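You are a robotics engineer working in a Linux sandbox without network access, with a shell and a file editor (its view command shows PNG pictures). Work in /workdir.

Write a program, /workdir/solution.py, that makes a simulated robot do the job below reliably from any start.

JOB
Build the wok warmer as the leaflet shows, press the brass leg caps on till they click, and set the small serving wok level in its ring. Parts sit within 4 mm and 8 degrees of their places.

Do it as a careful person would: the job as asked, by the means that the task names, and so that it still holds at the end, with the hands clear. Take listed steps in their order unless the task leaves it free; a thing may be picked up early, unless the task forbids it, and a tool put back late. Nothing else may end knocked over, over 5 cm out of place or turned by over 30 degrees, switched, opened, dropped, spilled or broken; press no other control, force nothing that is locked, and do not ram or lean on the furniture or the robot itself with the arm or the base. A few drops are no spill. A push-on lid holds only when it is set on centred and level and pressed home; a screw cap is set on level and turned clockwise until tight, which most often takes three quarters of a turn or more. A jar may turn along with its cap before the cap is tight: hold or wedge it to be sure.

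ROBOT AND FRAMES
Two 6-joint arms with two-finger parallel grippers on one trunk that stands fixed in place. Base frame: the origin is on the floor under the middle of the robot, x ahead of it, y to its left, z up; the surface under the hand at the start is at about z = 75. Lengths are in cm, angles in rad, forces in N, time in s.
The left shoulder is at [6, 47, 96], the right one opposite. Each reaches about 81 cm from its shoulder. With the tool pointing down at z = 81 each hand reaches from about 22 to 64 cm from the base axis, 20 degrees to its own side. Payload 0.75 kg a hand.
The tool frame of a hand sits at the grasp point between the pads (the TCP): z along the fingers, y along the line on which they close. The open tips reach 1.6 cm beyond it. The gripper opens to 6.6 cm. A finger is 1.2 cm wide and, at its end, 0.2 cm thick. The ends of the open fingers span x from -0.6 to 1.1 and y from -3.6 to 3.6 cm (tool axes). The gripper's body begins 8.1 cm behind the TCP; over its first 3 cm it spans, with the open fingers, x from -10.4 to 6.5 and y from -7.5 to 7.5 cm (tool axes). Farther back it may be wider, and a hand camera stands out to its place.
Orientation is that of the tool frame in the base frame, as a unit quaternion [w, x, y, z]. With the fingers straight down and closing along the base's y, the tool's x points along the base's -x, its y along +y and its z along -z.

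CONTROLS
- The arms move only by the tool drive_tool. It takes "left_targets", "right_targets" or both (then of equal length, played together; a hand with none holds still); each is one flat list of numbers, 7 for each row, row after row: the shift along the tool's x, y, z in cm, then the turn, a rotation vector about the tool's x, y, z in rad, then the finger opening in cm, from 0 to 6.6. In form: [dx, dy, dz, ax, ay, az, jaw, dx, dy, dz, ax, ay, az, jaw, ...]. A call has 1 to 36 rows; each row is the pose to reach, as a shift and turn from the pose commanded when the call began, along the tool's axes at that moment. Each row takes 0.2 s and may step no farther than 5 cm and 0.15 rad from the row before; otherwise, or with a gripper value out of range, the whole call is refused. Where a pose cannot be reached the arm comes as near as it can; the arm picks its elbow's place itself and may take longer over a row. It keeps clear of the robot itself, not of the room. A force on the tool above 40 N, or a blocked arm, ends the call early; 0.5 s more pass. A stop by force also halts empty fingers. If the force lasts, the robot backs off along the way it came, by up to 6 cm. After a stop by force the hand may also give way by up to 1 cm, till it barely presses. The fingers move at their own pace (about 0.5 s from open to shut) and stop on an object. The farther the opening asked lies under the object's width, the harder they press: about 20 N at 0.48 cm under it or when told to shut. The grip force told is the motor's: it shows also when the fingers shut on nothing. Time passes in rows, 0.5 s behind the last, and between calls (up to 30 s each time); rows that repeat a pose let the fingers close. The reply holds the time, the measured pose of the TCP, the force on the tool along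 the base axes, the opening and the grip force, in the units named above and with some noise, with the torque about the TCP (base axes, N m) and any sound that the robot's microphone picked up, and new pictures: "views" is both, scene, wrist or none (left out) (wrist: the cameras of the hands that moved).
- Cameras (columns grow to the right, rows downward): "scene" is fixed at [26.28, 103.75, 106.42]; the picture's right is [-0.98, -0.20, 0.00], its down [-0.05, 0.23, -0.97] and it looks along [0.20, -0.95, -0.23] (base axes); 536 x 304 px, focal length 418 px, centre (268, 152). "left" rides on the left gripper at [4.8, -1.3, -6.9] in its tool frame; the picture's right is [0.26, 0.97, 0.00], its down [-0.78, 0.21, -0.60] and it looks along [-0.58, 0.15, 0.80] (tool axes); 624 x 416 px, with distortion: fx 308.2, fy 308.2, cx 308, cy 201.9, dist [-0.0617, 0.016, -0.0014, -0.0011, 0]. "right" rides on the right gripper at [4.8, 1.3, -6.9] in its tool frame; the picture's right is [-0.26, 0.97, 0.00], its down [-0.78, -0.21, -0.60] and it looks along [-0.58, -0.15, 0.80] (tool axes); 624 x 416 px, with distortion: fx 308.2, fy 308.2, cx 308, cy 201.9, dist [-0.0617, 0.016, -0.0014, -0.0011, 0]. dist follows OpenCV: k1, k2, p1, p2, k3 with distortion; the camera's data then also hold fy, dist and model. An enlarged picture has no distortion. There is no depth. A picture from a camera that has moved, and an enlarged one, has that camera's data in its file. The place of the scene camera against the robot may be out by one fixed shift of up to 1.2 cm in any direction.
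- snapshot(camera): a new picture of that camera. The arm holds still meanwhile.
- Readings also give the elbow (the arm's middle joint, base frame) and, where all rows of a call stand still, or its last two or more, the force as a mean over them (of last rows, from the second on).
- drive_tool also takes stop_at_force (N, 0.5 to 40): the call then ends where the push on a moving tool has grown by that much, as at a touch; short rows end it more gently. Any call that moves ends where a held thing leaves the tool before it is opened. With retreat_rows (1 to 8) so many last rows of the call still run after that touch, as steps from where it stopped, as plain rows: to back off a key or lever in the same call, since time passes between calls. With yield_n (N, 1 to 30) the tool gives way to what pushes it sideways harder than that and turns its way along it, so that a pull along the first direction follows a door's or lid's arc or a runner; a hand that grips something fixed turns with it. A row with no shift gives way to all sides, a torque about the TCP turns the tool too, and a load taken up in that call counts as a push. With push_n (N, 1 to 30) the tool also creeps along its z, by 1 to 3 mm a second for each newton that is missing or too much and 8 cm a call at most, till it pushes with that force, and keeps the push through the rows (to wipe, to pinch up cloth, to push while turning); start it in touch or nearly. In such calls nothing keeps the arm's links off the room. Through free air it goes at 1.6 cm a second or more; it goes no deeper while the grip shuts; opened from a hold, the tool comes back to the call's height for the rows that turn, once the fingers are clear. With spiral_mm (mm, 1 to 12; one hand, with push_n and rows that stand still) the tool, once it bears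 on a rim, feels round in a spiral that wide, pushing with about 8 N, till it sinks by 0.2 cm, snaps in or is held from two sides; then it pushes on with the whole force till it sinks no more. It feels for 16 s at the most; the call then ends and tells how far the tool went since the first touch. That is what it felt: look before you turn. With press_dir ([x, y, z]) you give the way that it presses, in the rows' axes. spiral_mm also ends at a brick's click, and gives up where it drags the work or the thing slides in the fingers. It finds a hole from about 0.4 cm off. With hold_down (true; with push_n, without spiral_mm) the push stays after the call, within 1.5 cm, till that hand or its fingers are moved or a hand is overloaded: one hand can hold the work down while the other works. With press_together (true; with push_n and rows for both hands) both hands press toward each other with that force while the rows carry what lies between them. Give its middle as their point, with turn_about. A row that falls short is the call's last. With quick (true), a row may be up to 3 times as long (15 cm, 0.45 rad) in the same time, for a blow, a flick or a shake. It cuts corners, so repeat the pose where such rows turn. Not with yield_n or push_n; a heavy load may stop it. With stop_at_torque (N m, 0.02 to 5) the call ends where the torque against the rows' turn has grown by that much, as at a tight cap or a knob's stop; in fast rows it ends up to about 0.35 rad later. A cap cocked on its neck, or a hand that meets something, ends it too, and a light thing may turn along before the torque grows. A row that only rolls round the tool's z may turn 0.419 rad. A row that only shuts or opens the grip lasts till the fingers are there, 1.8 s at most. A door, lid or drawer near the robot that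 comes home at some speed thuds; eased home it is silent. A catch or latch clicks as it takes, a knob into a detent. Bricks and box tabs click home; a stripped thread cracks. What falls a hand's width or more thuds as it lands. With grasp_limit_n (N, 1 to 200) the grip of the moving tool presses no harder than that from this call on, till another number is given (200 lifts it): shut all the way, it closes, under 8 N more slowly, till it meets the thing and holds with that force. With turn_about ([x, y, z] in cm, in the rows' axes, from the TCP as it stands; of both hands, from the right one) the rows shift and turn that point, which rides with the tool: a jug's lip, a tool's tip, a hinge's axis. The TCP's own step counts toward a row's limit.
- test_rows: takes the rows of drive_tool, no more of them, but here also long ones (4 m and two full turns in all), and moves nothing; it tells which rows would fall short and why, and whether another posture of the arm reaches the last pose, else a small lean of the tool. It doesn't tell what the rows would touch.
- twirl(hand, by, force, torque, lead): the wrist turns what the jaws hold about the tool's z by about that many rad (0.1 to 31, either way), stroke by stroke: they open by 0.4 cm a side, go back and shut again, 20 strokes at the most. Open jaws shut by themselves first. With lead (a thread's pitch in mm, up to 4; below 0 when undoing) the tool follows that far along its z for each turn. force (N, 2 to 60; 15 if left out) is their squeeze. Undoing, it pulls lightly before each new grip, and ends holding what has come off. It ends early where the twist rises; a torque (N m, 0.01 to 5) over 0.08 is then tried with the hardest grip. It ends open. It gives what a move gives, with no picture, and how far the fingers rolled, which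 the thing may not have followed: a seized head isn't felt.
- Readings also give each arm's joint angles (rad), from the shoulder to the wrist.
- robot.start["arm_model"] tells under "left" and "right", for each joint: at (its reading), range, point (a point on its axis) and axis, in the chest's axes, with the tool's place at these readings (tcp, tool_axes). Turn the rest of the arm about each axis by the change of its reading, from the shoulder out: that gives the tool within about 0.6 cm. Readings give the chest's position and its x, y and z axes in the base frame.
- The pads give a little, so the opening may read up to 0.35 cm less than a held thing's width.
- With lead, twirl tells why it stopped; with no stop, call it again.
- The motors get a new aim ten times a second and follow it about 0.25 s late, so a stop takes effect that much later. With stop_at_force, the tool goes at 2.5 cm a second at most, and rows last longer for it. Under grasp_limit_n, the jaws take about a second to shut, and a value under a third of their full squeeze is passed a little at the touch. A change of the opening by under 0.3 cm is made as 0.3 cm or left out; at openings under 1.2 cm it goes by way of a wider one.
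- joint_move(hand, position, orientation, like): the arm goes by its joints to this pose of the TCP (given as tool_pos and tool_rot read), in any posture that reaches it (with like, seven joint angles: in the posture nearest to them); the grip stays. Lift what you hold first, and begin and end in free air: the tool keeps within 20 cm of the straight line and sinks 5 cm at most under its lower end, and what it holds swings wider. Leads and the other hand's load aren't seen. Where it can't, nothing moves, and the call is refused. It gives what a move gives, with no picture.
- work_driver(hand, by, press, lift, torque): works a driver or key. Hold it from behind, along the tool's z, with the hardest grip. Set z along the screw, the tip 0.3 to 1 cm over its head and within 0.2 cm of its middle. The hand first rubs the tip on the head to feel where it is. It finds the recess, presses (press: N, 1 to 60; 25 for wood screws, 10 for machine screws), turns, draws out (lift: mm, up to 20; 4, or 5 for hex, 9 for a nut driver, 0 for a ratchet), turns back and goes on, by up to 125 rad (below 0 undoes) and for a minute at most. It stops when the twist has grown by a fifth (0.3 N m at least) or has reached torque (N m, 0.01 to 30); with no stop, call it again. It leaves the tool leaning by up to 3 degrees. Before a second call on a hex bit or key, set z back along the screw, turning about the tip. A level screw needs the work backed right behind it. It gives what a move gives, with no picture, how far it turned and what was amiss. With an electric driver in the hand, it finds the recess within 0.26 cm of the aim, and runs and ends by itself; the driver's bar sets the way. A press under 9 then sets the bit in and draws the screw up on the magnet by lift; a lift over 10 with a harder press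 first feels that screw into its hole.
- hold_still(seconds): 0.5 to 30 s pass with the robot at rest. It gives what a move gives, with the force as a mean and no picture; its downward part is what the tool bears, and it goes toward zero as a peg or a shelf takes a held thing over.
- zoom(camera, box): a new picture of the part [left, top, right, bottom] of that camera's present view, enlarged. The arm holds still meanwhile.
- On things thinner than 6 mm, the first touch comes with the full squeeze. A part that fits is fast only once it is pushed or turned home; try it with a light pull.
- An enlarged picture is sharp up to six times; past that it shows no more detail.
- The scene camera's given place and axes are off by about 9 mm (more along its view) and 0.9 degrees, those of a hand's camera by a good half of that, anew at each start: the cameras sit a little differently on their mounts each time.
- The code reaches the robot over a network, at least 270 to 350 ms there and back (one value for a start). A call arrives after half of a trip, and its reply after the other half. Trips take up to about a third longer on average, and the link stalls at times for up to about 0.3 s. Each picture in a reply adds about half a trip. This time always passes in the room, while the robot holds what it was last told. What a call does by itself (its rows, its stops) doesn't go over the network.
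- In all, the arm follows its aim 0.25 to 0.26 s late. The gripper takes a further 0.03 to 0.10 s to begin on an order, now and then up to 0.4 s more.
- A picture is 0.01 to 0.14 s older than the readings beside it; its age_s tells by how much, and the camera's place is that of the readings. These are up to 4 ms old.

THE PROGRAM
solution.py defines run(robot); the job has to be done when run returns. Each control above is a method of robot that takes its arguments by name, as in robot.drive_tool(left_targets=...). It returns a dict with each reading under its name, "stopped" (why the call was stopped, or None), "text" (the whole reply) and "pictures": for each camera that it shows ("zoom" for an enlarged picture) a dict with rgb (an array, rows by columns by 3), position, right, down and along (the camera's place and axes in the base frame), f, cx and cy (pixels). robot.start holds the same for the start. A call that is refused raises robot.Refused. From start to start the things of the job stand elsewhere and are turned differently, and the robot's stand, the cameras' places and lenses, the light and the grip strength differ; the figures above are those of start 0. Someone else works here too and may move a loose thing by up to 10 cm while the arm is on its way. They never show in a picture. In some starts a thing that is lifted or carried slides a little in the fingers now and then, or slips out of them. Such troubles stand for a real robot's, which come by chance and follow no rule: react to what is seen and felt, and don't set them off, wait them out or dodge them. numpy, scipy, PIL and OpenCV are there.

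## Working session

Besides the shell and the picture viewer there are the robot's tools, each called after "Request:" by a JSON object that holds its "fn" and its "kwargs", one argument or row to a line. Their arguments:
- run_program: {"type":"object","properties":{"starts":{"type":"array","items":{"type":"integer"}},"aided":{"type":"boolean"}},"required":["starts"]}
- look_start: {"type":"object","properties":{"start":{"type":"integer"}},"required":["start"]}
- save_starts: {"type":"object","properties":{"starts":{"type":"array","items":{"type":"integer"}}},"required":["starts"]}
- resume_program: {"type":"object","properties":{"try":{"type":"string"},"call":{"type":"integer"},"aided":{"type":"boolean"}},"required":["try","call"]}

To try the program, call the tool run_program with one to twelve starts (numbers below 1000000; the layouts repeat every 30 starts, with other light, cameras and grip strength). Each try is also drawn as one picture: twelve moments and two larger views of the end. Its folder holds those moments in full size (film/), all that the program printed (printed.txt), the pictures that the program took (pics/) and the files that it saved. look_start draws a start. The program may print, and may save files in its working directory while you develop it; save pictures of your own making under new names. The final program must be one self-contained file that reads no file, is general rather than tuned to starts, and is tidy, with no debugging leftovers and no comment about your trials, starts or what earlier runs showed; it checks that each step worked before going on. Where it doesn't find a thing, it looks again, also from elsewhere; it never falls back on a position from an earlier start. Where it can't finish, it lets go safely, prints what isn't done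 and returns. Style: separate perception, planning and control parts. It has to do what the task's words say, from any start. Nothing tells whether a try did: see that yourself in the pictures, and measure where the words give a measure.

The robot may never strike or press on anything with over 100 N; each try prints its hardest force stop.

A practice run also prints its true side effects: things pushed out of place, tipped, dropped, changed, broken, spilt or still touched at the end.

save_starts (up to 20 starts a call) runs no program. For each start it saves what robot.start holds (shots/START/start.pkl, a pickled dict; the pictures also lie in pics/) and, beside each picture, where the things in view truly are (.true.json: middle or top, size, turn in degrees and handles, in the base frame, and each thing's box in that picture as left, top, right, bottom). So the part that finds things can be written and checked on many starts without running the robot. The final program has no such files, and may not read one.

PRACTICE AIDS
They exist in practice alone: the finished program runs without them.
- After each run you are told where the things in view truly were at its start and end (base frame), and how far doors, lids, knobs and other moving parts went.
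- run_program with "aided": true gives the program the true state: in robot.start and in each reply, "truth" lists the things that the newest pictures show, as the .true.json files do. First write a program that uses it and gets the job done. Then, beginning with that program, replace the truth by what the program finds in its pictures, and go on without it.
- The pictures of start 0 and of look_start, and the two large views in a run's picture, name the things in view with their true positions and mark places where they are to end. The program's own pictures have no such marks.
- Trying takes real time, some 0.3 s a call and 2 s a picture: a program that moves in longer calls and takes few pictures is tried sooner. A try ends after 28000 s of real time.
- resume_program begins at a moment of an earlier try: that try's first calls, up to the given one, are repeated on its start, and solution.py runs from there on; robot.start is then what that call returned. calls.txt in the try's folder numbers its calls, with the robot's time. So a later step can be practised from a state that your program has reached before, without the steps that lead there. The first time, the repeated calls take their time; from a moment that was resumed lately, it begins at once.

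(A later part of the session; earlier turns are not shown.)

```bash
cd /workdir && cat src/52_search.py src/55_calibration.py src/60_control.py src/70_world.py
```

```text
# ----------------------------------------------------------------------------
# Perception: sweeping a shape over the table to find where it may lie
# ----------------------------------------------------------------------------

def sweep(shape, resting, views, places, cell):
    """How well the views bear out the shape, lying as `resting` on each of the places; from 0 to about 1."""
    total, weight = np.zeros(len(places)), np.full(len(places), 0.6)
    tiles = np.unique(places[:, :2] // 10, axis=0, return_inverse=True)[1].ravel()
    for view in views:
        blur = max(1.3, 5 * cell)
        slopes = [cv2.Sobel(view.colours(blur), -1, *order, scale=-blur / 8) for order in ((1, 0), (0, 1))]
        centres = view.project(places + apply(resting, shape.middle))
        in_view = (np.abs(centres - view.size / 2) < view.size / 2 + 6 * shape.size).all(1)
        for tile in np.unique(tiles[in_view]):
            here = np.flatnonzero(tiles == tile)
            middle = places[here].mean(0)
            outline = Outline(shape, pose(middle) @ resting, view, cropped=False)
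            some = slice(None, None, outline.offered // 36 + 1)
            pixels = view.project(outline.points[some, None] + (places[here] - middle))
            rightward, downward = (sample(slope, pixels) for slope in slopes)
            across, along = (contrast_of(rightward * way[some, None, :1] + downward * way[some, None, 1:], outline.tints[some])
                             for way in (outline.across, outline.along))
            clear = (across - np.abs(along)) / (np.abs(across) + np.abs(along) + shape.faint)
            shown = view.is_free(pixels)
            nearness = 25 / max(np.linalg.norm(middle - view.eye), 20)
            total[here] += nearness * (clear * shown).mean(0)
            weight[here] += nearness * shown.mean(0)
    return total / weight


def peaks(places, scores, apart, count):
    """Indices of the best places that lie at least this far apart."""
    found, scores = [], scores.copy()
    while len(found) < count and scores.max() > 0:
        found.append(scores.argmax())
        scores[np.linalg.norm(places - places[found[-1]], axis=1) < apart] = 0
    return found
# ----------------------------------------------------------------------------
# Perception: finding the base, and calibrating both arms on it
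# ----------------------------------------------------------------------------

TABLE = 75.0


class Map:
    """A level patch of the work area as a picture from above."""

    def __init__(self, x_range, y_range, cell):
        self.cell = cell
        xs, ys = np.arange(*x_range, cell), np.arange(*y_range, cell)
        self.xy = grid(xs, ys).reshape(len(xs), len(ys), 2)

    def points(self, height):
        return np.dstack([self.xy, np.full(self.xy.shape[:2], height)])

    def read(self, view, height):
        """The view's colours at this height, and where the view shows them."""
        pixels = view.project(self.points(height))
        inside = ((pixels > 1) & (pixels < view.size - 2)).all(-1)
        return sample(view.colours(), pixels), view.is_free(pixels)

    def annulus(self, inner, outer):
        reach = np.arange(-int(outer / self.cell), int(outer / self.cell) + 1) * self.cell
        radii = np.hypot(reach[:, None], reach)
        return ((radii >= inner) & (radii <= outer)).astype(np.float32)

    def mean(self, values, valid, kernel):
        """Means of the valid values under a kernel, and the share of it that they fill."""
        total, count = (cv2.filter2D(a.astype(np.float32), -1, kernel, borderType=cv2.BORDER_CONSTANT)
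                        for a in (values * valid, valid))
        return total / np.maximum(count, 0.5), count / kernel.sum()

    def peaks(self, score, apart, count, least):
        score, found = score.copy(), []
        while len(found) < count and score.max() > least:
            found.append(self.xy.reshape(-1, 2)[score.argmax()])
            score[np.linalg.norm(self.xy - found[-1], axis=-1) < apart] = -np.inf
        return found


def on_table(x, y, yaw=0.0, height=0.0):
    return shift(x, y, TABLE + height) @ turn_z(yaw)


def best_of(fits):
    return max(fits, key=lambda fit: fit.support)


def quarter_turns(T):
    return [T @ turn_z(k * np.pi / 2) for k in range(4)]


def open_side(view, T):
    """The quarter turn of the base at T that the view bears out best."""
    return best_of([fit_shape(BASE, [view], turned, freedom(0.05, 0.01)) for turned in quarter_turns(T)])


def find_base(view, tilt):
    """The base anywhere in a view whose camera may be turned wrong by `tilt`; None if it isn't plainly there."""
    area = Map((15, 80), (-35, 50), 0.4)
    colours, valid = area.read(view, TABLE + 1)
    brightness = colours.mean(-1)
    disc, filled = area.mean(brightness, valid, area.annulus(0, 8.5))
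    around, _ = area.mean(brightness, valid, area.annulus(11, 13))
    fits = []
    for x, y in area.peaks((around - disc) * (filled > 0.6), 10, 3, 0.2):
        T = on_table(x, y)
        T = fit_shape(RIM, [view], T, freedom(0.5, 0) + freedom((0, 0, 25 * tilt), (tilt, tilt, 0))).pose
        doubt = freedom((0.2, 0.2, 0.3), (tilt / 2, tilt / 2, 0.1))
        T = best_of([fit_shape(BASE, [view], T @ turn_z(a), doubt) for a in np.arange(7) * np.pi / 14]).pose
        fits.append(open_side(view, T))
    fits = [fit for fit in fits if fit.support > 0.42 and fit.seen > 0.55]
    return best_of(fits) if fits else None


class Calibration:
    """Fits the errors of both arms to all that their cameras have seen of the base.

    The unknowns are 18 errors for each arm and x, y and yaw of each place that the base has had.
    """

    UNMODELLED = np.array([0.03, 0.03, 0.03, 0.0015, 0.0015, 0.0015])

    def __init__(self, chains):
        self.chains = list(chains)
        self.state = np.zeros(36)
        self.prior = np.tile(1 / Kinematics.ERROR_SPREAD, 2)
        self.covariance = np.diag(self.prior ** -2.0)
        self.sightings = []

    def base_pose(self, index=None):
        index = len(self.state) - 3 if index is None else index
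        return on_table(*self.state[index:index + 3])

    def new_place(self, T):
        self.state = np.r_[self.state, T[:2, 3], yaw_of(T)]
        self.prior = np.r_[self.prior, np.zeros(3)]
        self.covariance = np.pad(self.covariance, (0, 3))

    def jacobian(self, chain, q, index):
        J = np.zeros((6, len(self.state)))
        first = 18 * self.chains.index(chain)
        J[:, first:first + 18] = chain.error_jacobian(q, self.base_pose(index)[:3, 3])
        J[[0, 1, 5], index + np.arange(3)] = -1
        return J

    def doubt(self, chain, q):
        """Twists by which the base may seem to be off in a picture taken at these joint readings."""
        J = self.jacobian(chain, q, len(self.state) - 3)
        return np.linalg.cholesky(J @ self.covariance @ J.T + np.diag(9 * self.UNMODELLED ** 2))

    def add(self, chain, q, fit):
        """Takes in a sighting. One that the errors can't explain means that the base has moved."""
        if any(sighting[0] is chain for sighting in self.sightings):
            seen = min(quarter_turns(fit.pose), key=lambda T: abs(difference(T, self.base_pose())[5]))
            surprise = np.linalg.norm(np.linalg.solve(self.doubt(chain, q), difference(seen, self.base_pose())))
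        else:
            surprise = np.inf
        if surprise > 6:
            seen = fit.pose
            self.new_place(seen)
        spread = np.linalg.inv(fit.information + 1e-3 * np.eye(6)) + np.diag(self.UNMODELLED ** 2)
        whitening = np.linalg.inv(np.linalg.cholesky(spread))
        self.sightings.append((chain, q, inverse(chain.camera(q)) @ seen, whitening, len(self.state) - 3))
        self.solve()
        return surprise

    def solve(self):
        for round_ in range(5):
            rows, misses = [np.diag(self.prior)], [self.prior * self.state]
            for chain, q, seen, whitening, index in self.sightings:
                miss = whitening @ difference(chain.camera(q) @ seen, self.base_pose(index))
                weight = (1 + (round_ > 1) * (miss @ miss) / 16) ** -0.5
                rows.append(weight * whitening @ self.jacobian(chain, q, index))
                misses.append(weight * miss)
            A = np.vstack(rows)
            self.covariance = np.linalg.inv(A.T @ A)
            self.state = self.state - self.covariance @ A.T @ np.concatenate(misses)
            for k, chain in enumerate(self.chains):
                chain.set_errors(self.state[18 * k:18 * k + 18])
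# ----------------------------------------------------------------------------
# Control: moving soft, rubbing joints to where they are wanted
# ----------------------------------------------------------------------------

class Trouble(Exception):
    """A step did not go as planned and has to be looked at afresh."""


class Arm:
    """One arm. `aim` is what the motors are told; friction leaves each joint a `BAND` behind it."""

    BAND = np.array([3.0, 13.0, 7.5, 3.0, 3.5, 3.0]) * 1e-3
    STIFFNESS = np.array([43.0, 265.0, 227.0, 10.4, 37.0, 10.4]) * 100  # N cm per rad

    def __init__(self, rig, side):
        self.rig, self.side = rig, side
        self.chain = Kinematics(side, rig.robot.start)
        self.read(rig.robot.start)
        self.aim, self.way = self.q.copy(), np.zeros(6)
        self.jaw = Hand.WIDEST

    def read(self, reply):
        self.q = self.chain.joints_of_reply(reply)
        self.opening = reply[self.side + "_width"]
        self.force = np.array(reply.get(self.side + "_mean force", reply[self.side + "_wrist_force"]))

    @property
    def pose(self):
        return self.chain.tool(self.q)

    def rows_needed(self, a, b):
        step = difference(self.chain.forward(b), self.chain.forward(a))
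        return max(np.linalg.norm(step[:3]) / 4.2, np.linalg.norm(step[3:]) / 0.115, np.abs(b - a).max() / 0.16)

    def send(self, aims, rests=1, **options):
        """Plays joint aims as rows of drive_tool; tells why it ended early, or None."""
        rows, last = [], self.aim
        for aim in aims:
            count = max(int(np.ceil(self.rows_needed(last, aim))), 1)
            rows += [last + (aim - last) * (k + 1) / count for k in range(count)]
            last = aim
        rows += [last] * rests
        while rows:
            origin, targets = inverse(self.chain.forward(self.aim)), []
            for aim in rows[:36]:
                step = origin @ self.chain.forward(aim)
                if np.linalg.norm(rotation_vector(step)) > 2.0:
                    break
                targets.append([*step[:3, 3], *rotation_vector(step), self.jaw])
            reply = self.rig.call("drive_tool", **{self.side + "_targets": np.ravel(targets).tolist()}, **options)
            self.aim, rows = rows[len(targets) - 1], rows[len(targets):]
            if reply["stopped"] or "out of reach" in reply["text"]:
                self.aim, self.way = self.q.copy(), np.zeros(6)
                return reply["stopped"] or "out of reach"
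        return None

    def follow(self, path, pace=1.0, rests=1, free=True, **options):
        """Takes the joints through `path`, leading each by its friction.

        `pace` is the share of the top speed, for all or for each point. After a `free` move, what is left
        between aim and joint is taken as the motors' own error, and the next move starts from it.
        """
        start, last, aim, aims = self.q, self.q, self.aim, []
        for q, speed in zip(path, np.broadcast_to(pace, len(path))):
            moving = np.abs(q - last) > 0.0008
            self.way = np.where(moving, np.sign(q - last), self.way)
            count = max(int(np.ceil(self.rows_needed(last, q) / speed)), 1)
            aims += [np.where(moving, last + (q - last) * (k + 1) / count + self.way * self.BAND, aim) for k in range(count)]
            last, aim = np.where(moving, q, last), aims[-1]
        stopped = self.send(aims, rests, **options)
        if free and not stopped:
            slid = (np.abs(self.q - start) > 0.002) & (last != start)
            self.aim = np.where(slid, self.q + self.way * self.BAND, np.clip(self.aim, self.q - self.BAND, self.q + self.BAND))
        return stopped

    def move(self, path, pace=1.0, rests=1, **options):
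        """Follows a path through free air."""
        stopped = self.follow(path, pace, rests, **options)
        miss = np.linalg.norm(self.pose[:3, 3] - self.chain.tool(path[-1])[:3, 3])
        if stopped or miss > 2.0:
            raise Trouble(f"the {self.side} arm did not arrive ({stopped or 'held back'})")

    def joints_near(self, T, point):
        """Joints that bring a point of the hand to its place at pose T, turning no big joint back by a hair."""
        here = apply(self.pose, point)
        weights = np.repeat([1 / 0.02, 1 / 0.006], 3)
        error = weights * np.r_[apply(T, point) - here, difference(T, self.pose)[3:]]
        J = weights[:, None] * self.chain.jacobian(self.q + self.chain.offsets, here)
        usable = np.ones(6, bool)
        for _ in range(3):
            step = np.linalg.lstsq(np.vstack([J * usable, np.eye(6) / 0.1]), np.r_[error, np.zeros(6)], rcond=None)[0]
            usable[:3] &= ~((step * self.way < 0) & (np.abs(step) < (0.003, 0.012, 0.012, 0, 0, 0)))[:3]
        return self.q + step * usable

    def creep(self, T, point, **options):
        """A short, slow and exact move."""
        return self.follow([self.joints_near(T, point)], pace=0.12, rests=0, **options)

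    def grip(self, opening, **options):
        self.jaw = float(np.clip(opening, 0, Hand.WIDEST))
        self.send([self.aim], **options)


class Rig:
    """The robot: both arms and their cameras."""

    def __init__(self, robot):
        self.robot = robot
        self.left, self.right = Arm(self, "left"), Arm(self, "right")
        self.arms = (self.left, self.right)
        self.reply = robot.start

    def other(self, arm):
        return self.right if arm is self.left else self.left

    def call(self, name, **arguments):
        self.reply = getattr(self.robot, name)(**arguments)
        if "left_tool_pos" in self.reply:
            for arm in self.arms:
                arm.read(self.reply)
        return self.reply

    def view(self, arm, picture, margin=0.08):
        other = self.other(arm)
        hands = moved(arm.pose, Hand.fingers(arm.opening)) + moved(other.pose, Hand.solids(other.opening))
        return View(picture, arm.chain.camera(arm.q), hands, margin)

    def look(self, arm, margin=0.08):
        arm.send([], rests=1, views="wrist")
        return self.view(arm, self.reply["pictures"][arm.side], margin)
# ----------------------------------------------------------------------------
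# Planning: what is where, and paths that keep clear of it
# ----------------------------------------------------------------------------

@dataclass(eq=False)
class Thing:
    shape: Shape
    pose: np.ndarray
    mounted: bool = False

    @property
    def centre(self):
        return apply(self.pose, self.shape.middle)

    @property
    def cloud(self):
        return apply(self.pose, self.shape.cloud)

    @property
    def solids(self):
        return moved(self.pose, self.shape.solids)


class World:
    """The things found so far. Until the table has been surveyed, all below `unknown_top` counts as taken."""

    def __init__(self):
        self.things, self.boards = [], []
        self.base = None
        self.clutter = np.zeros((0, 3))
        self.unknown_top = TABLE + 12.0
        self.front, self.back = 25.0, 69.0

    def all_of(self, shape):
        return [thing for thing in self.things if thing.shape is shape]

    def place_base(self, T):
        """Moves the base, and all that is mounted on it."""
        if self.base is None:
            self.base = Thing(BASE, T, mounted=True)
            self.things.append(self.base)
        change = T @ inverse(self.base.pose)
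        for thing in self.things:
            if thing.mounted:
                thing.pose = change @ thing.pose

    def floor(self, points, margin=0.0):
        heights = np.full(points.shape[:-1], TABLE)
        for board in self.boards:
            local = apply(inverse(board.pose), points)
            heights[(np.abs(local[..., :2]) < board.shape.half + margin).all(-1)] = TABLE + Board.THICKNESS
        if self.base:
            on_base = np.linalg.norm(points[..., :2] - self.base.pose[:2, 3], axis=-1) < Base.RADIUS + margin
            heights[on_base] = TABLE + Base.FLOOR
        return heights

    def solids(self, *left_out):
        return [solid for thing in self.things + self.boards if thing not in left_out for solid in thing.solids]

    def obstacles(self, *left_out):
        return Obstacles(self, [self.clutter] + [thing.cloud for thing in self.things + self.boards if thing not in left_out])


class Obstacles:
    """Distances from a hand, or from what it holds, to the things of the world as they lie now."""

    FAR = 2.5

    def __init__(self, world, clouds):
        self.world = world
        self.points = np.vstack([np.zeros((1, 3))] + clouds)
        self.tree = cKDTree(self.points)
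        self.top = self.points[:, 2].max()

    def over_floor(self, points):
        """From sets of points (..., n, 3) to the floor, to what leans at the back and to the robot's trunk."""
        floor = np.maximum(self.world.floor(points, 0.1), self.world.unknown_top)
        back = self.world.back + 0.25 * (points[..., 2] - TABLE) - points[..., 0]
        return np.minimum(np.minimum(points[..., 2] - floor, back), points[..., 0] - 14.0).min(-1)

    def gap(self, T, solids):
        """From solids that ride with the pose T to the nearest thing."""
        gap = self.FAR
        for place, hull in moved(T, solids):
            corners = apply(place, hull.corners)
            low, high = corners.min(0) - gap, corners.max(0) + gap
            if low[2] < self.top:
                near = self.points[((self.points > low) & (self.points < high)).all(1)]
                gap = hull.distance(apply(inverse(place), near)).min(initial=gap)
        return gap

    def hand(self, T, opening):
        return min(self.over_floor(apply(T, Hand.corners(opening))), self.gap(T, Hand.solids(opening)))

    def load(self, points):
        near = points[points[:, 2] < self.top + self.FAR]
        gap = self.tree.query(near, distance_upper_bound=self.FAR)[0].min(initial=self.FAR)
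        return min(self.over_floor(points), gap)


HAND_BALLS = np.array([(0, 0, -0.5, 4.2), (0, 4, -5, 3.6), (0, -4, -5, 3.6), (0, 5.5, -8.6, 3.2), (0, -5.5, -8.6, 3.2),
                       (4.6, 0, -8.2, 3.0), (-7, 0, -11.5, 4.6), (0, 0, -11, 4.0), (0, 0, -16, 4.5)])


def arm_balls(chain, q):
    """Balls (x, y, z, radius) that wrap an arm."""
    links = chain.links(q)
    shoulder, elbow, wrist = (links[k][:3, 3] for k in (1, 2, 3))
    return np.vstack([np.c_[apply(links[5] @ shift(z=chain.HAND), HAND_BALLS[:, :3]), HAND_BALLS[:, 3]],
                      np.c_[np.linspace(shoulder, elbow, 5), np.full(5, 6.5)],
                      np.c_[np.linspace(elbow, wrist, 6)[1:], np.full(5, 5.0)]])


def balls_gap(a, b):
    return (np.linalg.norm(a[:, None, :3] - b[:, :3], axis=-1) - a[:, None, 3] - b[:, 3]).min()


def straight(A, B, step=1.5):
    """Poses from A (left out) to B along a line."""
    twist = difference(B, A)
    count = int(np.ceil(max(np.linalg.norm(twist[:3]) / step, np.linalg.norm(twist[3:]) / 0.08, 1e-6)))
    return np.array([twisted(A, twist * (k + 1) / count) for k in range(count)])


def view_pose(chain, target, distance, facing, pitch, pixel=(310, 115)):
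    """The pose of a hand whose camera has the target at this distance and pixel."""
    T = tool_pose((0, 0, 0), facing, pitch)
    ray = unit([pixel[0] - 308, pixel[1] - 202, 308])
    return pose(target - apply(T @ chain.mount, ray * distance)) @ T


class Router:
    """Paths for one arm, with its load if it has one, past the things and the other arm."""

    MARGIN = 1.2

    def __init__(self, arm, other, obstacles, load=None):
        self.arm, self.chain, self.obstacles = arm, arm.chain, obstacles
        self.other = arm_balls(other.chain, other.q)
        self.load = None if load is None else load[::max(len(load) // 400, 1)]

    def clearance(self, q):
        T = self.chain.tool(q)
        gap = min(self.obstacles.hand(T, self.arm.opening), balls_gap(arm_balls(self.chain, q), self.other) - 1.5)
        return gap if self.load is None else min(gap, self.obstacles.load(apply(T, self.load)))

    def allows(self, T):
        return self.chain.slack(T) > 0.02 and self.clearance(self.chain.joints(T)) > self.MARGIN

    def is_clear(self, a, b):
        """Whether the joints can go from a to b; close to the ends it may be as tight as they are."""
        count = int(3 * self.arm.rows_needed(a, b)) + 2
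        steps = np.linspace(a, b, count + 1)
        ends = [(self.chain.tool(q)[:3, 3], self.clearance(q) - 0.15) for q in (a, b)]
        for k in sorted(range(1, count), key=lambda k: -(k & -k)):
            position = self.chain.tool(steps[k])[:3, 3]
            needed = min(self.MARGIN, *(gap + 0.1 * np.linalg.norm(position - end) for end, gap in ends))
            if self.clearance(steps[k]) < needed:
                return False
        return True

    def above(self, q, height):
        """Joints of a pose higher by `height`, drawn toward the shoulder as far as that needs."""
        T = self.chain.tool(q)
        inward = unit((self.chain.shoulder - T[:3, 3]) * (1, 1, 0))
        for drawn in (0, 2, 4, 7, 11):
            higher = pose(height * UP + drawn * inward) @ T
            if self.chain.slack(higher) > 0.02:
                return self.chain.joints(higher)
        return q

    def route(self, goal):
        """Joint waypoints to the pose `goal`, or None."""
        a, b = self.arm.q, self.chain.joints(goal)
        for rise, fall in ((0, 0), (4, 0), (0, 4), (4, 4), (9, 4), (4, 9), (9, 9), (15, 9), (9, 15), (16, 16)):
            stops = [a] + [self.above(q, h) for q, h in ((a, rise), (b, fall)) if h] + [b]
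            if all(self.is_clear(p, q) for p, q in zip(stops, stops[1:])):
                return stops[1:]
        home = self.chain.joints(rest_pose(self.chain))
        for rise, fall in ((0, 0), (6, 6), (14, 14)):
            stops = [a, self.above(a, rise), home, self.above(b, fall), b]
            if all(self.is_clear(p, q) for p, q in zip(stops, stops[1:])):
                return stops[1:]
        return None


def rest_pose(chain):
    return tool_pose((34, -chain.sign * 36, 103), chain.sign * 0.4, 0.2)
```

```bash
cd /workdir && cat src/72_grips.py src/74_planner.py src/75_scout.py
```

```text
# ----------------------------------------------------------------------------
# Planning: ways to hold each part, and the choice among them
# ----------------------------------------------------------------------------

def pinch(pitch, bite):
    """A hand in the x-z plane whose pads meet at the origin, `bite` behind the tips."""
    return turn_y(np.pi - pitch) @ shift(-Hand.TIP_X, 0, bite - Hand.TIP_Z)


class Grips:
    """Tool poses in a part's frame with their costs; each may be turned by any of the part's symmetries."""

    def __init__(self, width, opening, symmetries, choices):
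        self.width, self.opening, self.symmetries = width, opening, symmetries
        self.poses, self.costs = (np.array(a) for a in zip(*choices))


def grips_across(shape, heights, bites, room):
    """Across a turned part; earlier heights and bites are the better ones."""
    pitches = np.radians(np.r_[0:60:10, 60:180:15])
    return Grips(2 * shape.radius, min(2 * shape.radius + room, Hand.WIDEST), turns_about_z(24),
                 [(shift(z=height) @ pinch(pitch, bite), 0.3 * i + 0.5 * j + 0.6 * min(pitch ** 2, 2))
                  for i, height in enumerate(heights) for j, bite in enumerate(bites) for pitch in np.r_[pitches, -pitches[1:]]])


GRIPS = {
    HOLDER: grips_across(HOLDER, (1.7, 2.0, 1.3), (0.6,), 1.0),
    CELL: grips_across(CELL, (3.1, 3.3, 2.6, 1.7), (0.5,), 1.4),
    COLLAR: grips_across(COLLAR, (0.75, 0.9, 0.45), (0.5,), 1.0),
    LEG: grips_across(LEG, (6.6, 7.1, 6.0), (0.9, 0.3), 1.8),
    CAP: grips_across(CAP, (0.75, 0.9, 0.6), (0.5, 0.25), 1.5),
    PLATE: Grips(2 * Plate.HALF_THICK, 2.0, turns_about_z(2),
                 [(shift(x, 0, 4.7) @ pinch(pitch, 0.9), 0.6 * abs(x) + 0.6 * pitch ** 2)
                  for x in (0, -1.2, 1.2, -2.4, 2.4) for pitch in np.radians(np.arange(-70, 71, 10))]),
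    RING: Grips(3.66, 5.2, turns_about_z(4),
                [(turn_z(a) @ shift(7.07, 0, 0.3) @ turn_z(side * np.pi / 2) @ pinch(pitch, 0.9), 3 * a ** 2 + 2 * pitch ** 2)
                 for a in (0, -0.2, 0.2, -0.4, 0.4) for side in (-1, 1) for pitch in np.radians(np.arange(-45, 46, 15))]),
    WOK: Grips(0.3, 3.0, turns_about_z(2),
               [(turn_z(a) @ shift(7.7, 0, 5.0) @ turn_y(0.48) @ turn_z(side * np.pi / 2) @ pinch(pitch, 0.9), 4 * pitch ** 2)
                for a in np.radians(np.arange(40, 141, 10)) for side in (-1, 1) for pitch in (0, -0.3, 0.3, -0.6, 0.6)]),
}
SOCKET_GRIPS = Grips(2 * Base.SOCKET[1], 3.3, turns_about_z(4),
                     [(shift(*Base.SOCKETS[3], Base.FLOOR + height) @ turn_z(a - 0.75 * np.pi) @ pinch(pitch, 0.5),
                       5 * (height - 0.8) + 0.3 * a ** 2) for height in (0.8, 1.0, 1.2)
                      for a in np.linspace(-0.8, 0.8, 9) for pitch in np.radians(np.arange(0, 51, 10))])


class Options:
    """What each grip costs an arm on a part at pose T. Clearances are worked out only when they matter."""

    BACK, LIFT, LEAST_GAP = 4.0, 3.0, 0.12

    def __init__(self, arm, grips, T, obstacles, opening):
        self.arm, self.obstacles, self.opening = arm, obstacles, opening
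        self.tools = T @ grips.symmetries[None] @ grips.poses[:, None]
        slack = np.min([arm.chain.slack(tools) for tools in
                        (self.tools, self.tools @ shift(z=-self.BACK), raised(self.tools, self.LIFT))], 0)
        q = arm.chain.joints(self.tools)
        self.costs = np.where(slack > 0.03, q[..., 3] ** 2 + 0.15 * q[..., 5] ** 2 + 0.15 / np.maximum(slack, 0.03), np.inf)
        within = np.isfinite(self.costs)
        self.costs[within] += np.where(obstacles.over_floor(apply(self.tools[within], Hand.corners(opening))) > self.LEAST_GAP, 0, np.inf)
        self.checked = np.zeros(self.costs.shape, bool)

    def best_tool(self, grip):
        return self.tools[grip, self.costs[grip].argmin()]

    def settled(self, grip):
        """Whether the cost of this grip is final; if not, it gets nearer to that."""
        key = grip, self.costs[grip].argmin()
        if self.checked[key]:
            return True
        gap = min(self.obstacles.hand(self.tools[key] @ shift(z=-back), self.opening) for back in (0, 1.5, self.BACK))
        self.costs[key] += 0.25 / gap if gap > self.LEAST_GAP else np.inf
        self.checked[key] = True
        return False


def best_grip(costs, *ends):
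    """The cheapest grip that serves at all the ends, and its cost; None if there is none."""
    while True:
        totals = costs + sum(end.costs.min(1) for end in ends)
        grip = totals.argmin()
        if not np.isfinite(totals[grip]):
            return None, np.inf
        if all([end.settled(grip) for end in ends]):
            return grip, totals[grip]
# ----------------------------------------------------------------------------
# Planning: how a part gets to its place, and the base within reach
# ----------------------------------------------------------------------------

@dataclass
class Place:
    """Where a part may be set down. It first meets its counterpart `mouth` above that."""

    pose: np.ndarray
    mouth: float = 0.0


@dataclass
class Transfer:
    """One arm takes a part at tool pose `start` and lets go of it at tool pose `end`."""

    arm: Arm
    start: np.ndarray
    end: np.ndarray
    place: Place
    cost: float


@dataclass
class Drag:
    """One arm grips a socket at tool pose `start` and draws the base along `way`."""

    arm: Arm
    start: np.ndarray
    way: np.ndarray
    length: float


class Planner:
    RELEASE = 1.2  # how much wider than the part the jaws go to let go

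    def __init__(self, rig, world):
        self.rig, self.world = rig, world
        self.random = np.random.default_rng(0)

    def free_spots(self, thing):
        """Clear, flat spots: one handy for each arm, and one for both."""
        span = [board.pose[1, 3] for board in self.world.boards]
        spots = grid(np.arange(self.world.front + 5, self.world.back - 10, 1.5), np.arange(min(span) - 10, max(span), 1.5), (0,))
        spots[:, 2] = self.world.floor(spots)
        room = thing.shape.size + 1.5
        flat = np.ptp(self.world.floor(spots[:, None] + circle(room, 12)[0]), axis=1) == 0
        clear = self.world.obstacles(thing).tree.query(spots + 0.5 * UP)[0] > room + 1
        spots = spots[flat & clear]
        strains = [np.abs(level_distance(spots, arm.chain.shoulder) - 44) for arm in self.rig.arms]
        return [spots[strain.argmin()] for strain in (*strains, np.maximum(*strains)) if len(spots)]

    def stopovers(self, thing):
        """Places where the part may be set down to be taken afresh."""
        base, board = self.world.base.pose, self.world.boards[0].pose
        holders = {LEG: [base @ shift(x, y, Base.FLOOR) for x, y in Base.SOCKETS] + [board @ T for T in LEG_RACKS],
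                   PLATE: [base @ T @ shift(z=Base.FLOOR) for T in Base.SLOTS] + [board @ T for T in PLATE_RACKS]}
        places = [Place(T, 1.2) for T in holders.get(thing.shape, [])
                  if all(level_distance(T[:3, 3], other.pose[:3, 3]) > 1.5 for other in self.world.all_of(thing.shape))]
        restings = {LEG: LEG.lying(), PLATE: [], RING: turns_about_z(16)[:4], WOK: turns_about_z(12)[:6],
                    COLLAR: COLLAR.standing()}.get(thing.shape, thing.shape.standing() + thing.shape.lying())
        return places + [Place(pose(spot) @ resting) for spot in self.free_spots(thing) for resting in restings]

    def transfer(self, thing, goal, boldness=0.0):
        """The next move of a part toward its goal: straight there, or by way of a stopover.

        `boldness` shuffles the grips, so that one that has failed isn't tried over and over.
        """
        grips = GRIPS[thing.shape]
        costs = grips.costs + boldness * self.random.random(len(grips.costs))
        obstacles = self.world.obstacles(thing)
        release = min(grips.width + self.RELEASE, grips.opening)
        starts = [Options(arm, grips, aligned(thing), obstacles, grips.opening) for arm in self.rig.arms]
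        ends = [Options(arm, grips, goal.pose, obstacles, release) for arm in self.rig.arms]

        def cheapest(firsts, seconds, place):
            found = []
            for first, second in zip(firsts, seconds):
                grip, cost = best_grip(costs, first, second)
                if grip is not None:
                    found.append(Transfer(first.arm, first.best_tool(grip), second.best_tool(grip), place, cost))
            return min(found, key=lambda move: move.cost, default=None)

        direct = cheapest(starts, ends, goal)
        if direct:
            return direct
        detours = []
        for place in self.stopovers(thing):
            between = [Options(arm, grips, place.pose, obstacles, grips.opening) for arm in self.rig.arms]
            first = cheapest(starts, between, place)
            if first:
                second = cheapest(between, ends, goal)
                first.cost += second.cost if second else 100 * (1 + tilt_of(place.pose))
                if second or tilt_of(place.pose) < tilt_of(thing.pose) - 0.5:
                    detours.append(first)
        if not detours:
            raise Trouble(f"no hand can bring the {thing.shape.name} to its place")
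        return min(detours, key=lambda move: move.cost)

    def awkwardness(self, centres):
        """How badly a base at these centres lies for the arms."""
        left, right = (level_distance(centres, arm.chain.shoulder) for arm in self.rig.arms)
        return np.maximum(right - 53, 0) + 0.5 * np.maximum(left - 55, 0)

    def draws(self, centre, room):
        """(arm, way, ends) of the straight draws of the base from here. An arm is strong only toward its shoulder."""
        for arm in self.rig.arms:
            for angle in azimuth(arm.chain.shoulder - centre) + np.linspace(-0.36, 0.36, 7):
                lengths = np.arange(1, 15)
                ends = centre + lengths[:, None] * heading(angle)
                clear = np.logical_and.accumulate(room(ends) > np.minimum(0.9, room(centre[None]) - 0.1) + 0.05 * lengths)
                if clear[1]:
                    yield arm, heading(angle), ends[clear][1:]

    def drag(self):
        """The next draw that brings the base nearer to the arms, or None if none is worth while."""
        base = self.world.base
        centre, tree = base.pose[:3, 3], cKDTree(self.world.obstacles(base).points[:, :2])

        def room(centres):
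            return np.minimum(tree.query(centres[:, :2])[0], centres[:, 0] - self.world.front + 1) - Base.RADIUS

        choices = []
        for arm, way, ends in self.draws(centre, room):
            for end in ends:
                later = [self.awkwardness(second).min() + 1.5 for _, _, second in self.draws(end, room)]
                cost = min([self.awkwardness(end), *later]) + 0.1 * self.awkwardness(end)
                choices.append((cost, arm, way, level_distance(end, centre)))
        for cost, arm, way, length in sorted(choices, key=lambda choice: choice[0]):
            if cost > 1.1 * self.awkwardness(centre) - 1.5:
                break
            options = Options(arm, SOCKET_GRIPS, base.pose, self.world.obstacles(), SOCKET_GRIPS.opening)
            leading = unit((options.tools[..., :3, 3] - centre) * (1, 1, 0)) @ way
            options.costs += np.where(leading > 0.4, 6 * (1 - leading), np.inf)
            options.costs[arm.chain.slack(pose(length * way) @ options.tools) < 0.05] = np.inf
            grip, _ = best_grip(SOCKET_GRIPS.costs, options)
            if grip is not None:
                return Drag(arm, options.best_tool(grip), way, length)
        return None


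def aligned(thing):
    """The thing's pose; a round part is turned so that its x axis points up the slope."""
    if len(GRIPS[thing.shape].symmetries) < 24 or tilt_of(thing.pose) < 0.05:
        return thing.pose
    return frame(thing.pose[:3, 3], thing.pose[:3, 2], UP)
# ----------------------------------------------------------------------------
# Looking round: where to put the cameras, and what they tell of the world
# ----------------------------------------------------------------------------

class Scout:
    """Moves the hand cameras about and keeps the world up to date."""

    def __init__(self, rig, world):
        self.rig, self.world = rig, world
        self.calibration = Calibration(arm.chain for arm in rig.arms)
        self.views = []

    def router(self, arm):
        return Router(arm, self.rig.other(arm), self.world.obstacles())

    def go(self, arm, poses):
        """Takes the hand to the first of these poses that it can get to."""
        router = self.router(arm)
        for T in poses:
            path = router.route(T) if router.allows(T) else None
            if path:
                return arm.move(path)
        raise Trouble(f"the {arm.side} arm finds no way")

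    def park(self, arm):
        self.go(arm, [rest_pose(arm.chain)])

    def stances(self, arm, target, distance, facing=None, pitch=0.1):
        """Poses from which the arm's camera sees the target, the nearest to the wish first."""
        radial = azimuth(target - arm.chain.shoulder)
        facing = radial if facing is None else facing
        changes = grid((0, 4, 9, 15), np.linspace(-1.5, 1.5, 11), np.linspace(-0.8, 0.8, 9))
        order = np.argsort(((changes / (6, 0.6, 0.3)) ** 2).sum(1))
        return (view_pose(arm.chain, target, distance + d, facing + f, pitch + p) for d, f, p in changes[order])

    def look_at(self, arm, target, distance, **wish):
        self.go(arm, self.stances(arm, np.asarray(target, float), distance, **wish))
        return self.rig.look(arm)

    def sight_base(self, arm, view):
        """Finds the base in a fresh view and learns from it about the arm."""
        fit = None
        if self.calibration.sightings:
            doubt = self.calibration.doubt(arm.chain, arm.q)
            if np.linalg.norm(doubt[:3]) < 1.5:
                fit = fit_shape(BASE, [view], self.world.base.pose, doubt)
        if fit is None or fit.support < 0.42:
            fit = find_base(view, 0.05)
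        if fit is None:
            return False
        seen = open_side(view, fit.pose).pose if fit.seen > 0.85 or not self.world.base else fit.pose
        self.calibration.add(arm.chain, arm.q, fit)
        self.world.place_base(min(quarter_turns(self.calibration.base_pose()), key=lambda T: abs(difference(T, seen)[5])))
        return True

    def seek_base(self, arm):
        """Looks where the base was seen last, then all over the middle of the table."""
        places = [self.world.base.pose[:2, 3]] if self.world.base else []
        for x, y in places + [(48, 8), (40, -2), (40, 20), (56, 0), (56, 18), (46, -14), (46, 30)]:
            self.go(arm, self.stances(arm, np.array([x, y, TABLE]), 33))
            if self.sight_base(arm, self.rig.look(arm, margin=0.5)):
                return
        raise Trouble("the base is nowhere to be seen")

    def calibrate(self, arm, count):
        """Looks at the base from the stances of which least is known."""
        self.seek_base(arm)
        choices = grid((21, 26, 33), np.linspace(-1.8, 1.8, 9), np.linspace(-0.5, 0.55, 6), (230, 390))
        for _ in range(count):
            target = self.world.base.centre
            radial = azimuth(target - arm.chain.shoulder)
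            poses = np.array([view_pose(arm.chain, target, d, radial + f, p, (u, 115)) for d, f, p, u in choices])
            joints = arm.chain.joints(poses)
            doubts = [np.linalg.norm(self.calibration.doubt(arm.chain, q)[:3]) if slack > 0.1 else np.inf
                      for q, slack in zip(joints, arm.chain.slack(poses))]
            self.go(arm, poses[np.argsort(np.abs(np.array(doubts) - 1.0))])
            choices = choices[~(np.abs(joints - arm.q).max(1) < 0.35)]
            if not self.sight_base(arm, self.rig.look(arm, margin=0.3)):
                self.seek_base(arm)

    def refine(self, thing, views, twists, count=4):
        """Fits a thing, near where it is believed to be, to the views that show it best."""
        points, solids = thing.cloud[::len(thing.shape.cloud) // 40 + 1], self.world.solids(thing)
        merits = [view.shows(points).mean() ** 2 / np.linalg.norm(view.eye - thing.centre) for view in views]
        best = [views[k] for k in np.argsort(merits)[::-1][:count] if merits[k] > 0.3 * max(merits)]
        return fit_shape(thing.shape, best or views[:1], thing.pose, twists, solids)

    def search(self, shape, views, centre, reach, restings, count=1):
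        """Up to `count` things of this shape, not known yet, that the views show within `reach` of the centre."""
        cell = 0.28 + shape.size / 45
        places = grid(*[np.arange(-r, r, cell) + c for c, r in zip(centre, np.broadcast_to(reach, 2))], (TABLE,))
        places = places[(places[:, 0] > self.world.front - 1) & (places[:, 0] < self.world.back)]
        if not isinstance(shape, Board):
            places[:, 2] = self.world.floor(places)
            for other in self.world.things:
                if isinstance(other.shape, Turned):
                    places = places[level_distance(places, other.centre) > 0.8 * other.shape.radius + 0.3]
        scores = np.array([sweep(shape, resting, views, places, cell) for resting in restings])
        found = []
        for k in peaks(places, scores.max(0) - 0.11, 1.5 * shape.size, count + 2):
            tilt = 0.003 if isinstance(shape, Board) else min(0.12, 0.4 / shape.size)
            likely = np.argsort(-scores[:, k])[:10 if shape in (RING, WOK) else 3]
            fit = best_of([self.refine(Thing(shape, pose(places[k]) @ restings[i]), views,
                                       freedom((0.4, 0.4, 0.25), (tilt, tilt, 0.1))) for i in likely])
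            if fit.support > 0.3:
                found.append((fit.support * scores[:, k].max(), Thing(shape, fit.pose)))
        return [thing for _, thing in sorted(found, key=lambda pair: -pair[0])[:count]]

    def look_round(self, arm, centre, offsets, facing):
        return [self.look_at(arm, (*(centre[:2] + offset), TABLE + 1), 28, facing=facing + 0.02 * offset[1])
                for offset in np.array(offsets, float)]

    def find_board(self, arm, shape, side):
        """Looks over the board that lies to this side of the base; gives the views."""
        centre, views = np.array([48, self.world.base.pose[1, 3] + 28 * side]), []
        for offsets in ([(-15, -8), (-15, 8), (4, 8), (4, -8)], [(-6, 0), (12, 0), (-6, 16 * side), (-6, -16 * side)]):
            views += self.look_round(arm, centre, offsets, -0.15 * side)
            found = self.search(shape, views, centre, 16, shape.standing())
            if found:
                T = found[0].pose
                self.world.boards.append(Thing(shape, on_table(*T[:2, 3], yaw_of(T))))
                return views
        raise Trouble(f"the {shape.name} is nowhere to be seen")

    def take_stock(self, views, board, wanted):
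        """Adds the things on and round a board that are still missing; tells whether all are there now."""
        for shape, count in wanted.items():
            for rack in {PLATE: PLATE_RACKS, LEG: LEG_RACKS}.get(shape, []):
                thing = Thing(shape, board.pose @ rack)
                if all(level_distance(other.centre, thing.centre) > 2 for other in self.world.all_of(shape)):
                    if self.refine(thing, views, freedom(0.15, 0.015)).support > 0.25:
                        self.world.things.append(thing)
            for restings in (shape.standing(), shape.restings()):
                missing = count - len(self.world.all_of(shape))
                if missing > 0:
                    self.world.things += self.search(shape, views, board.pose[:2, 3], board.shape.half + 11, restings, missing)
        return all(len(self.world.all_of(shape)) >= count for shape, count in wanted.items())

    def find_clutter(self, views):
        """Strongly coloured stuff on the bare table, such as cloth, which the fingers are to keep out of."""
        cells = grid(np.arange(self.world.front, self.world.back, 0.5), np.arange(-70, 60, 0.5), (TABLE + 0.5,))
        cells = cells[self.world.floor(cells, 1.5) == TABLE]
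        cells = cells[self.world.obstacles().tree.query(cells)[0] > 1.2]
        coloured, shown = np.zeros((2, len(cells)))
        for view in views:
            pixels = view.project(cells)[None]
            colours = sample(view.colours(1.6), pixels)[0]
            shown += view.is_free(pixels)[0]
            coloured += view.is_free(pixels)[0] & (colours @ GREEN > 0.25)
        cells = cells[(coloured > 1) & (coloured == shown)]
        self.world.clutter = np.vstack([cells, cells + UP])

    def survey(self):
        left, right = self.rig.arms
        views = self.find_board(right, PARTS_BOARD, -1)
        board = self.world.boards[0]
        centre = board.pose[:3, 3]
        self.world.front, self.world.back = centre[0] - board.shape.half[0] - 4, centre[0] + board.shape.half[0] + 4
        parts = {CELL: 1, COLLAR: 1, HOLDER: 1, PLATE: 3, LEG: 4, CAP: 4}
        for offsets, facing in (([(13, -9), (14, 5), (-3, -17), (-5, 15)], 0.2), ([(-18, 0), (0, 0), (17, -13), (15, 13)], 0.6),
                                ([(-16, -18), (-16, 18), (5, 22), (5, -22), (19, 0)], -0.3)):
            views += self.look_round(right, centre, offsets, facing)
            if self.take_stock(views, board, parts):
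                break
        self.find_clutter(views)
        self.park(right)
        views = self.find_board(left, WOK_BOARD, 1)
        board = self.world.boards[1]
        for offsets in ([(-10, 0), (10, 0)], [(-10, -15), (10, -15), (0, 15)]):
            views += self.look_round(left, board.pose[:3, 3], offsets, -0.1)
            if self.take_stock(views, board, {RING: 1, WOK: 1}):
                break
        self.world.unknown_top = TABLE
```

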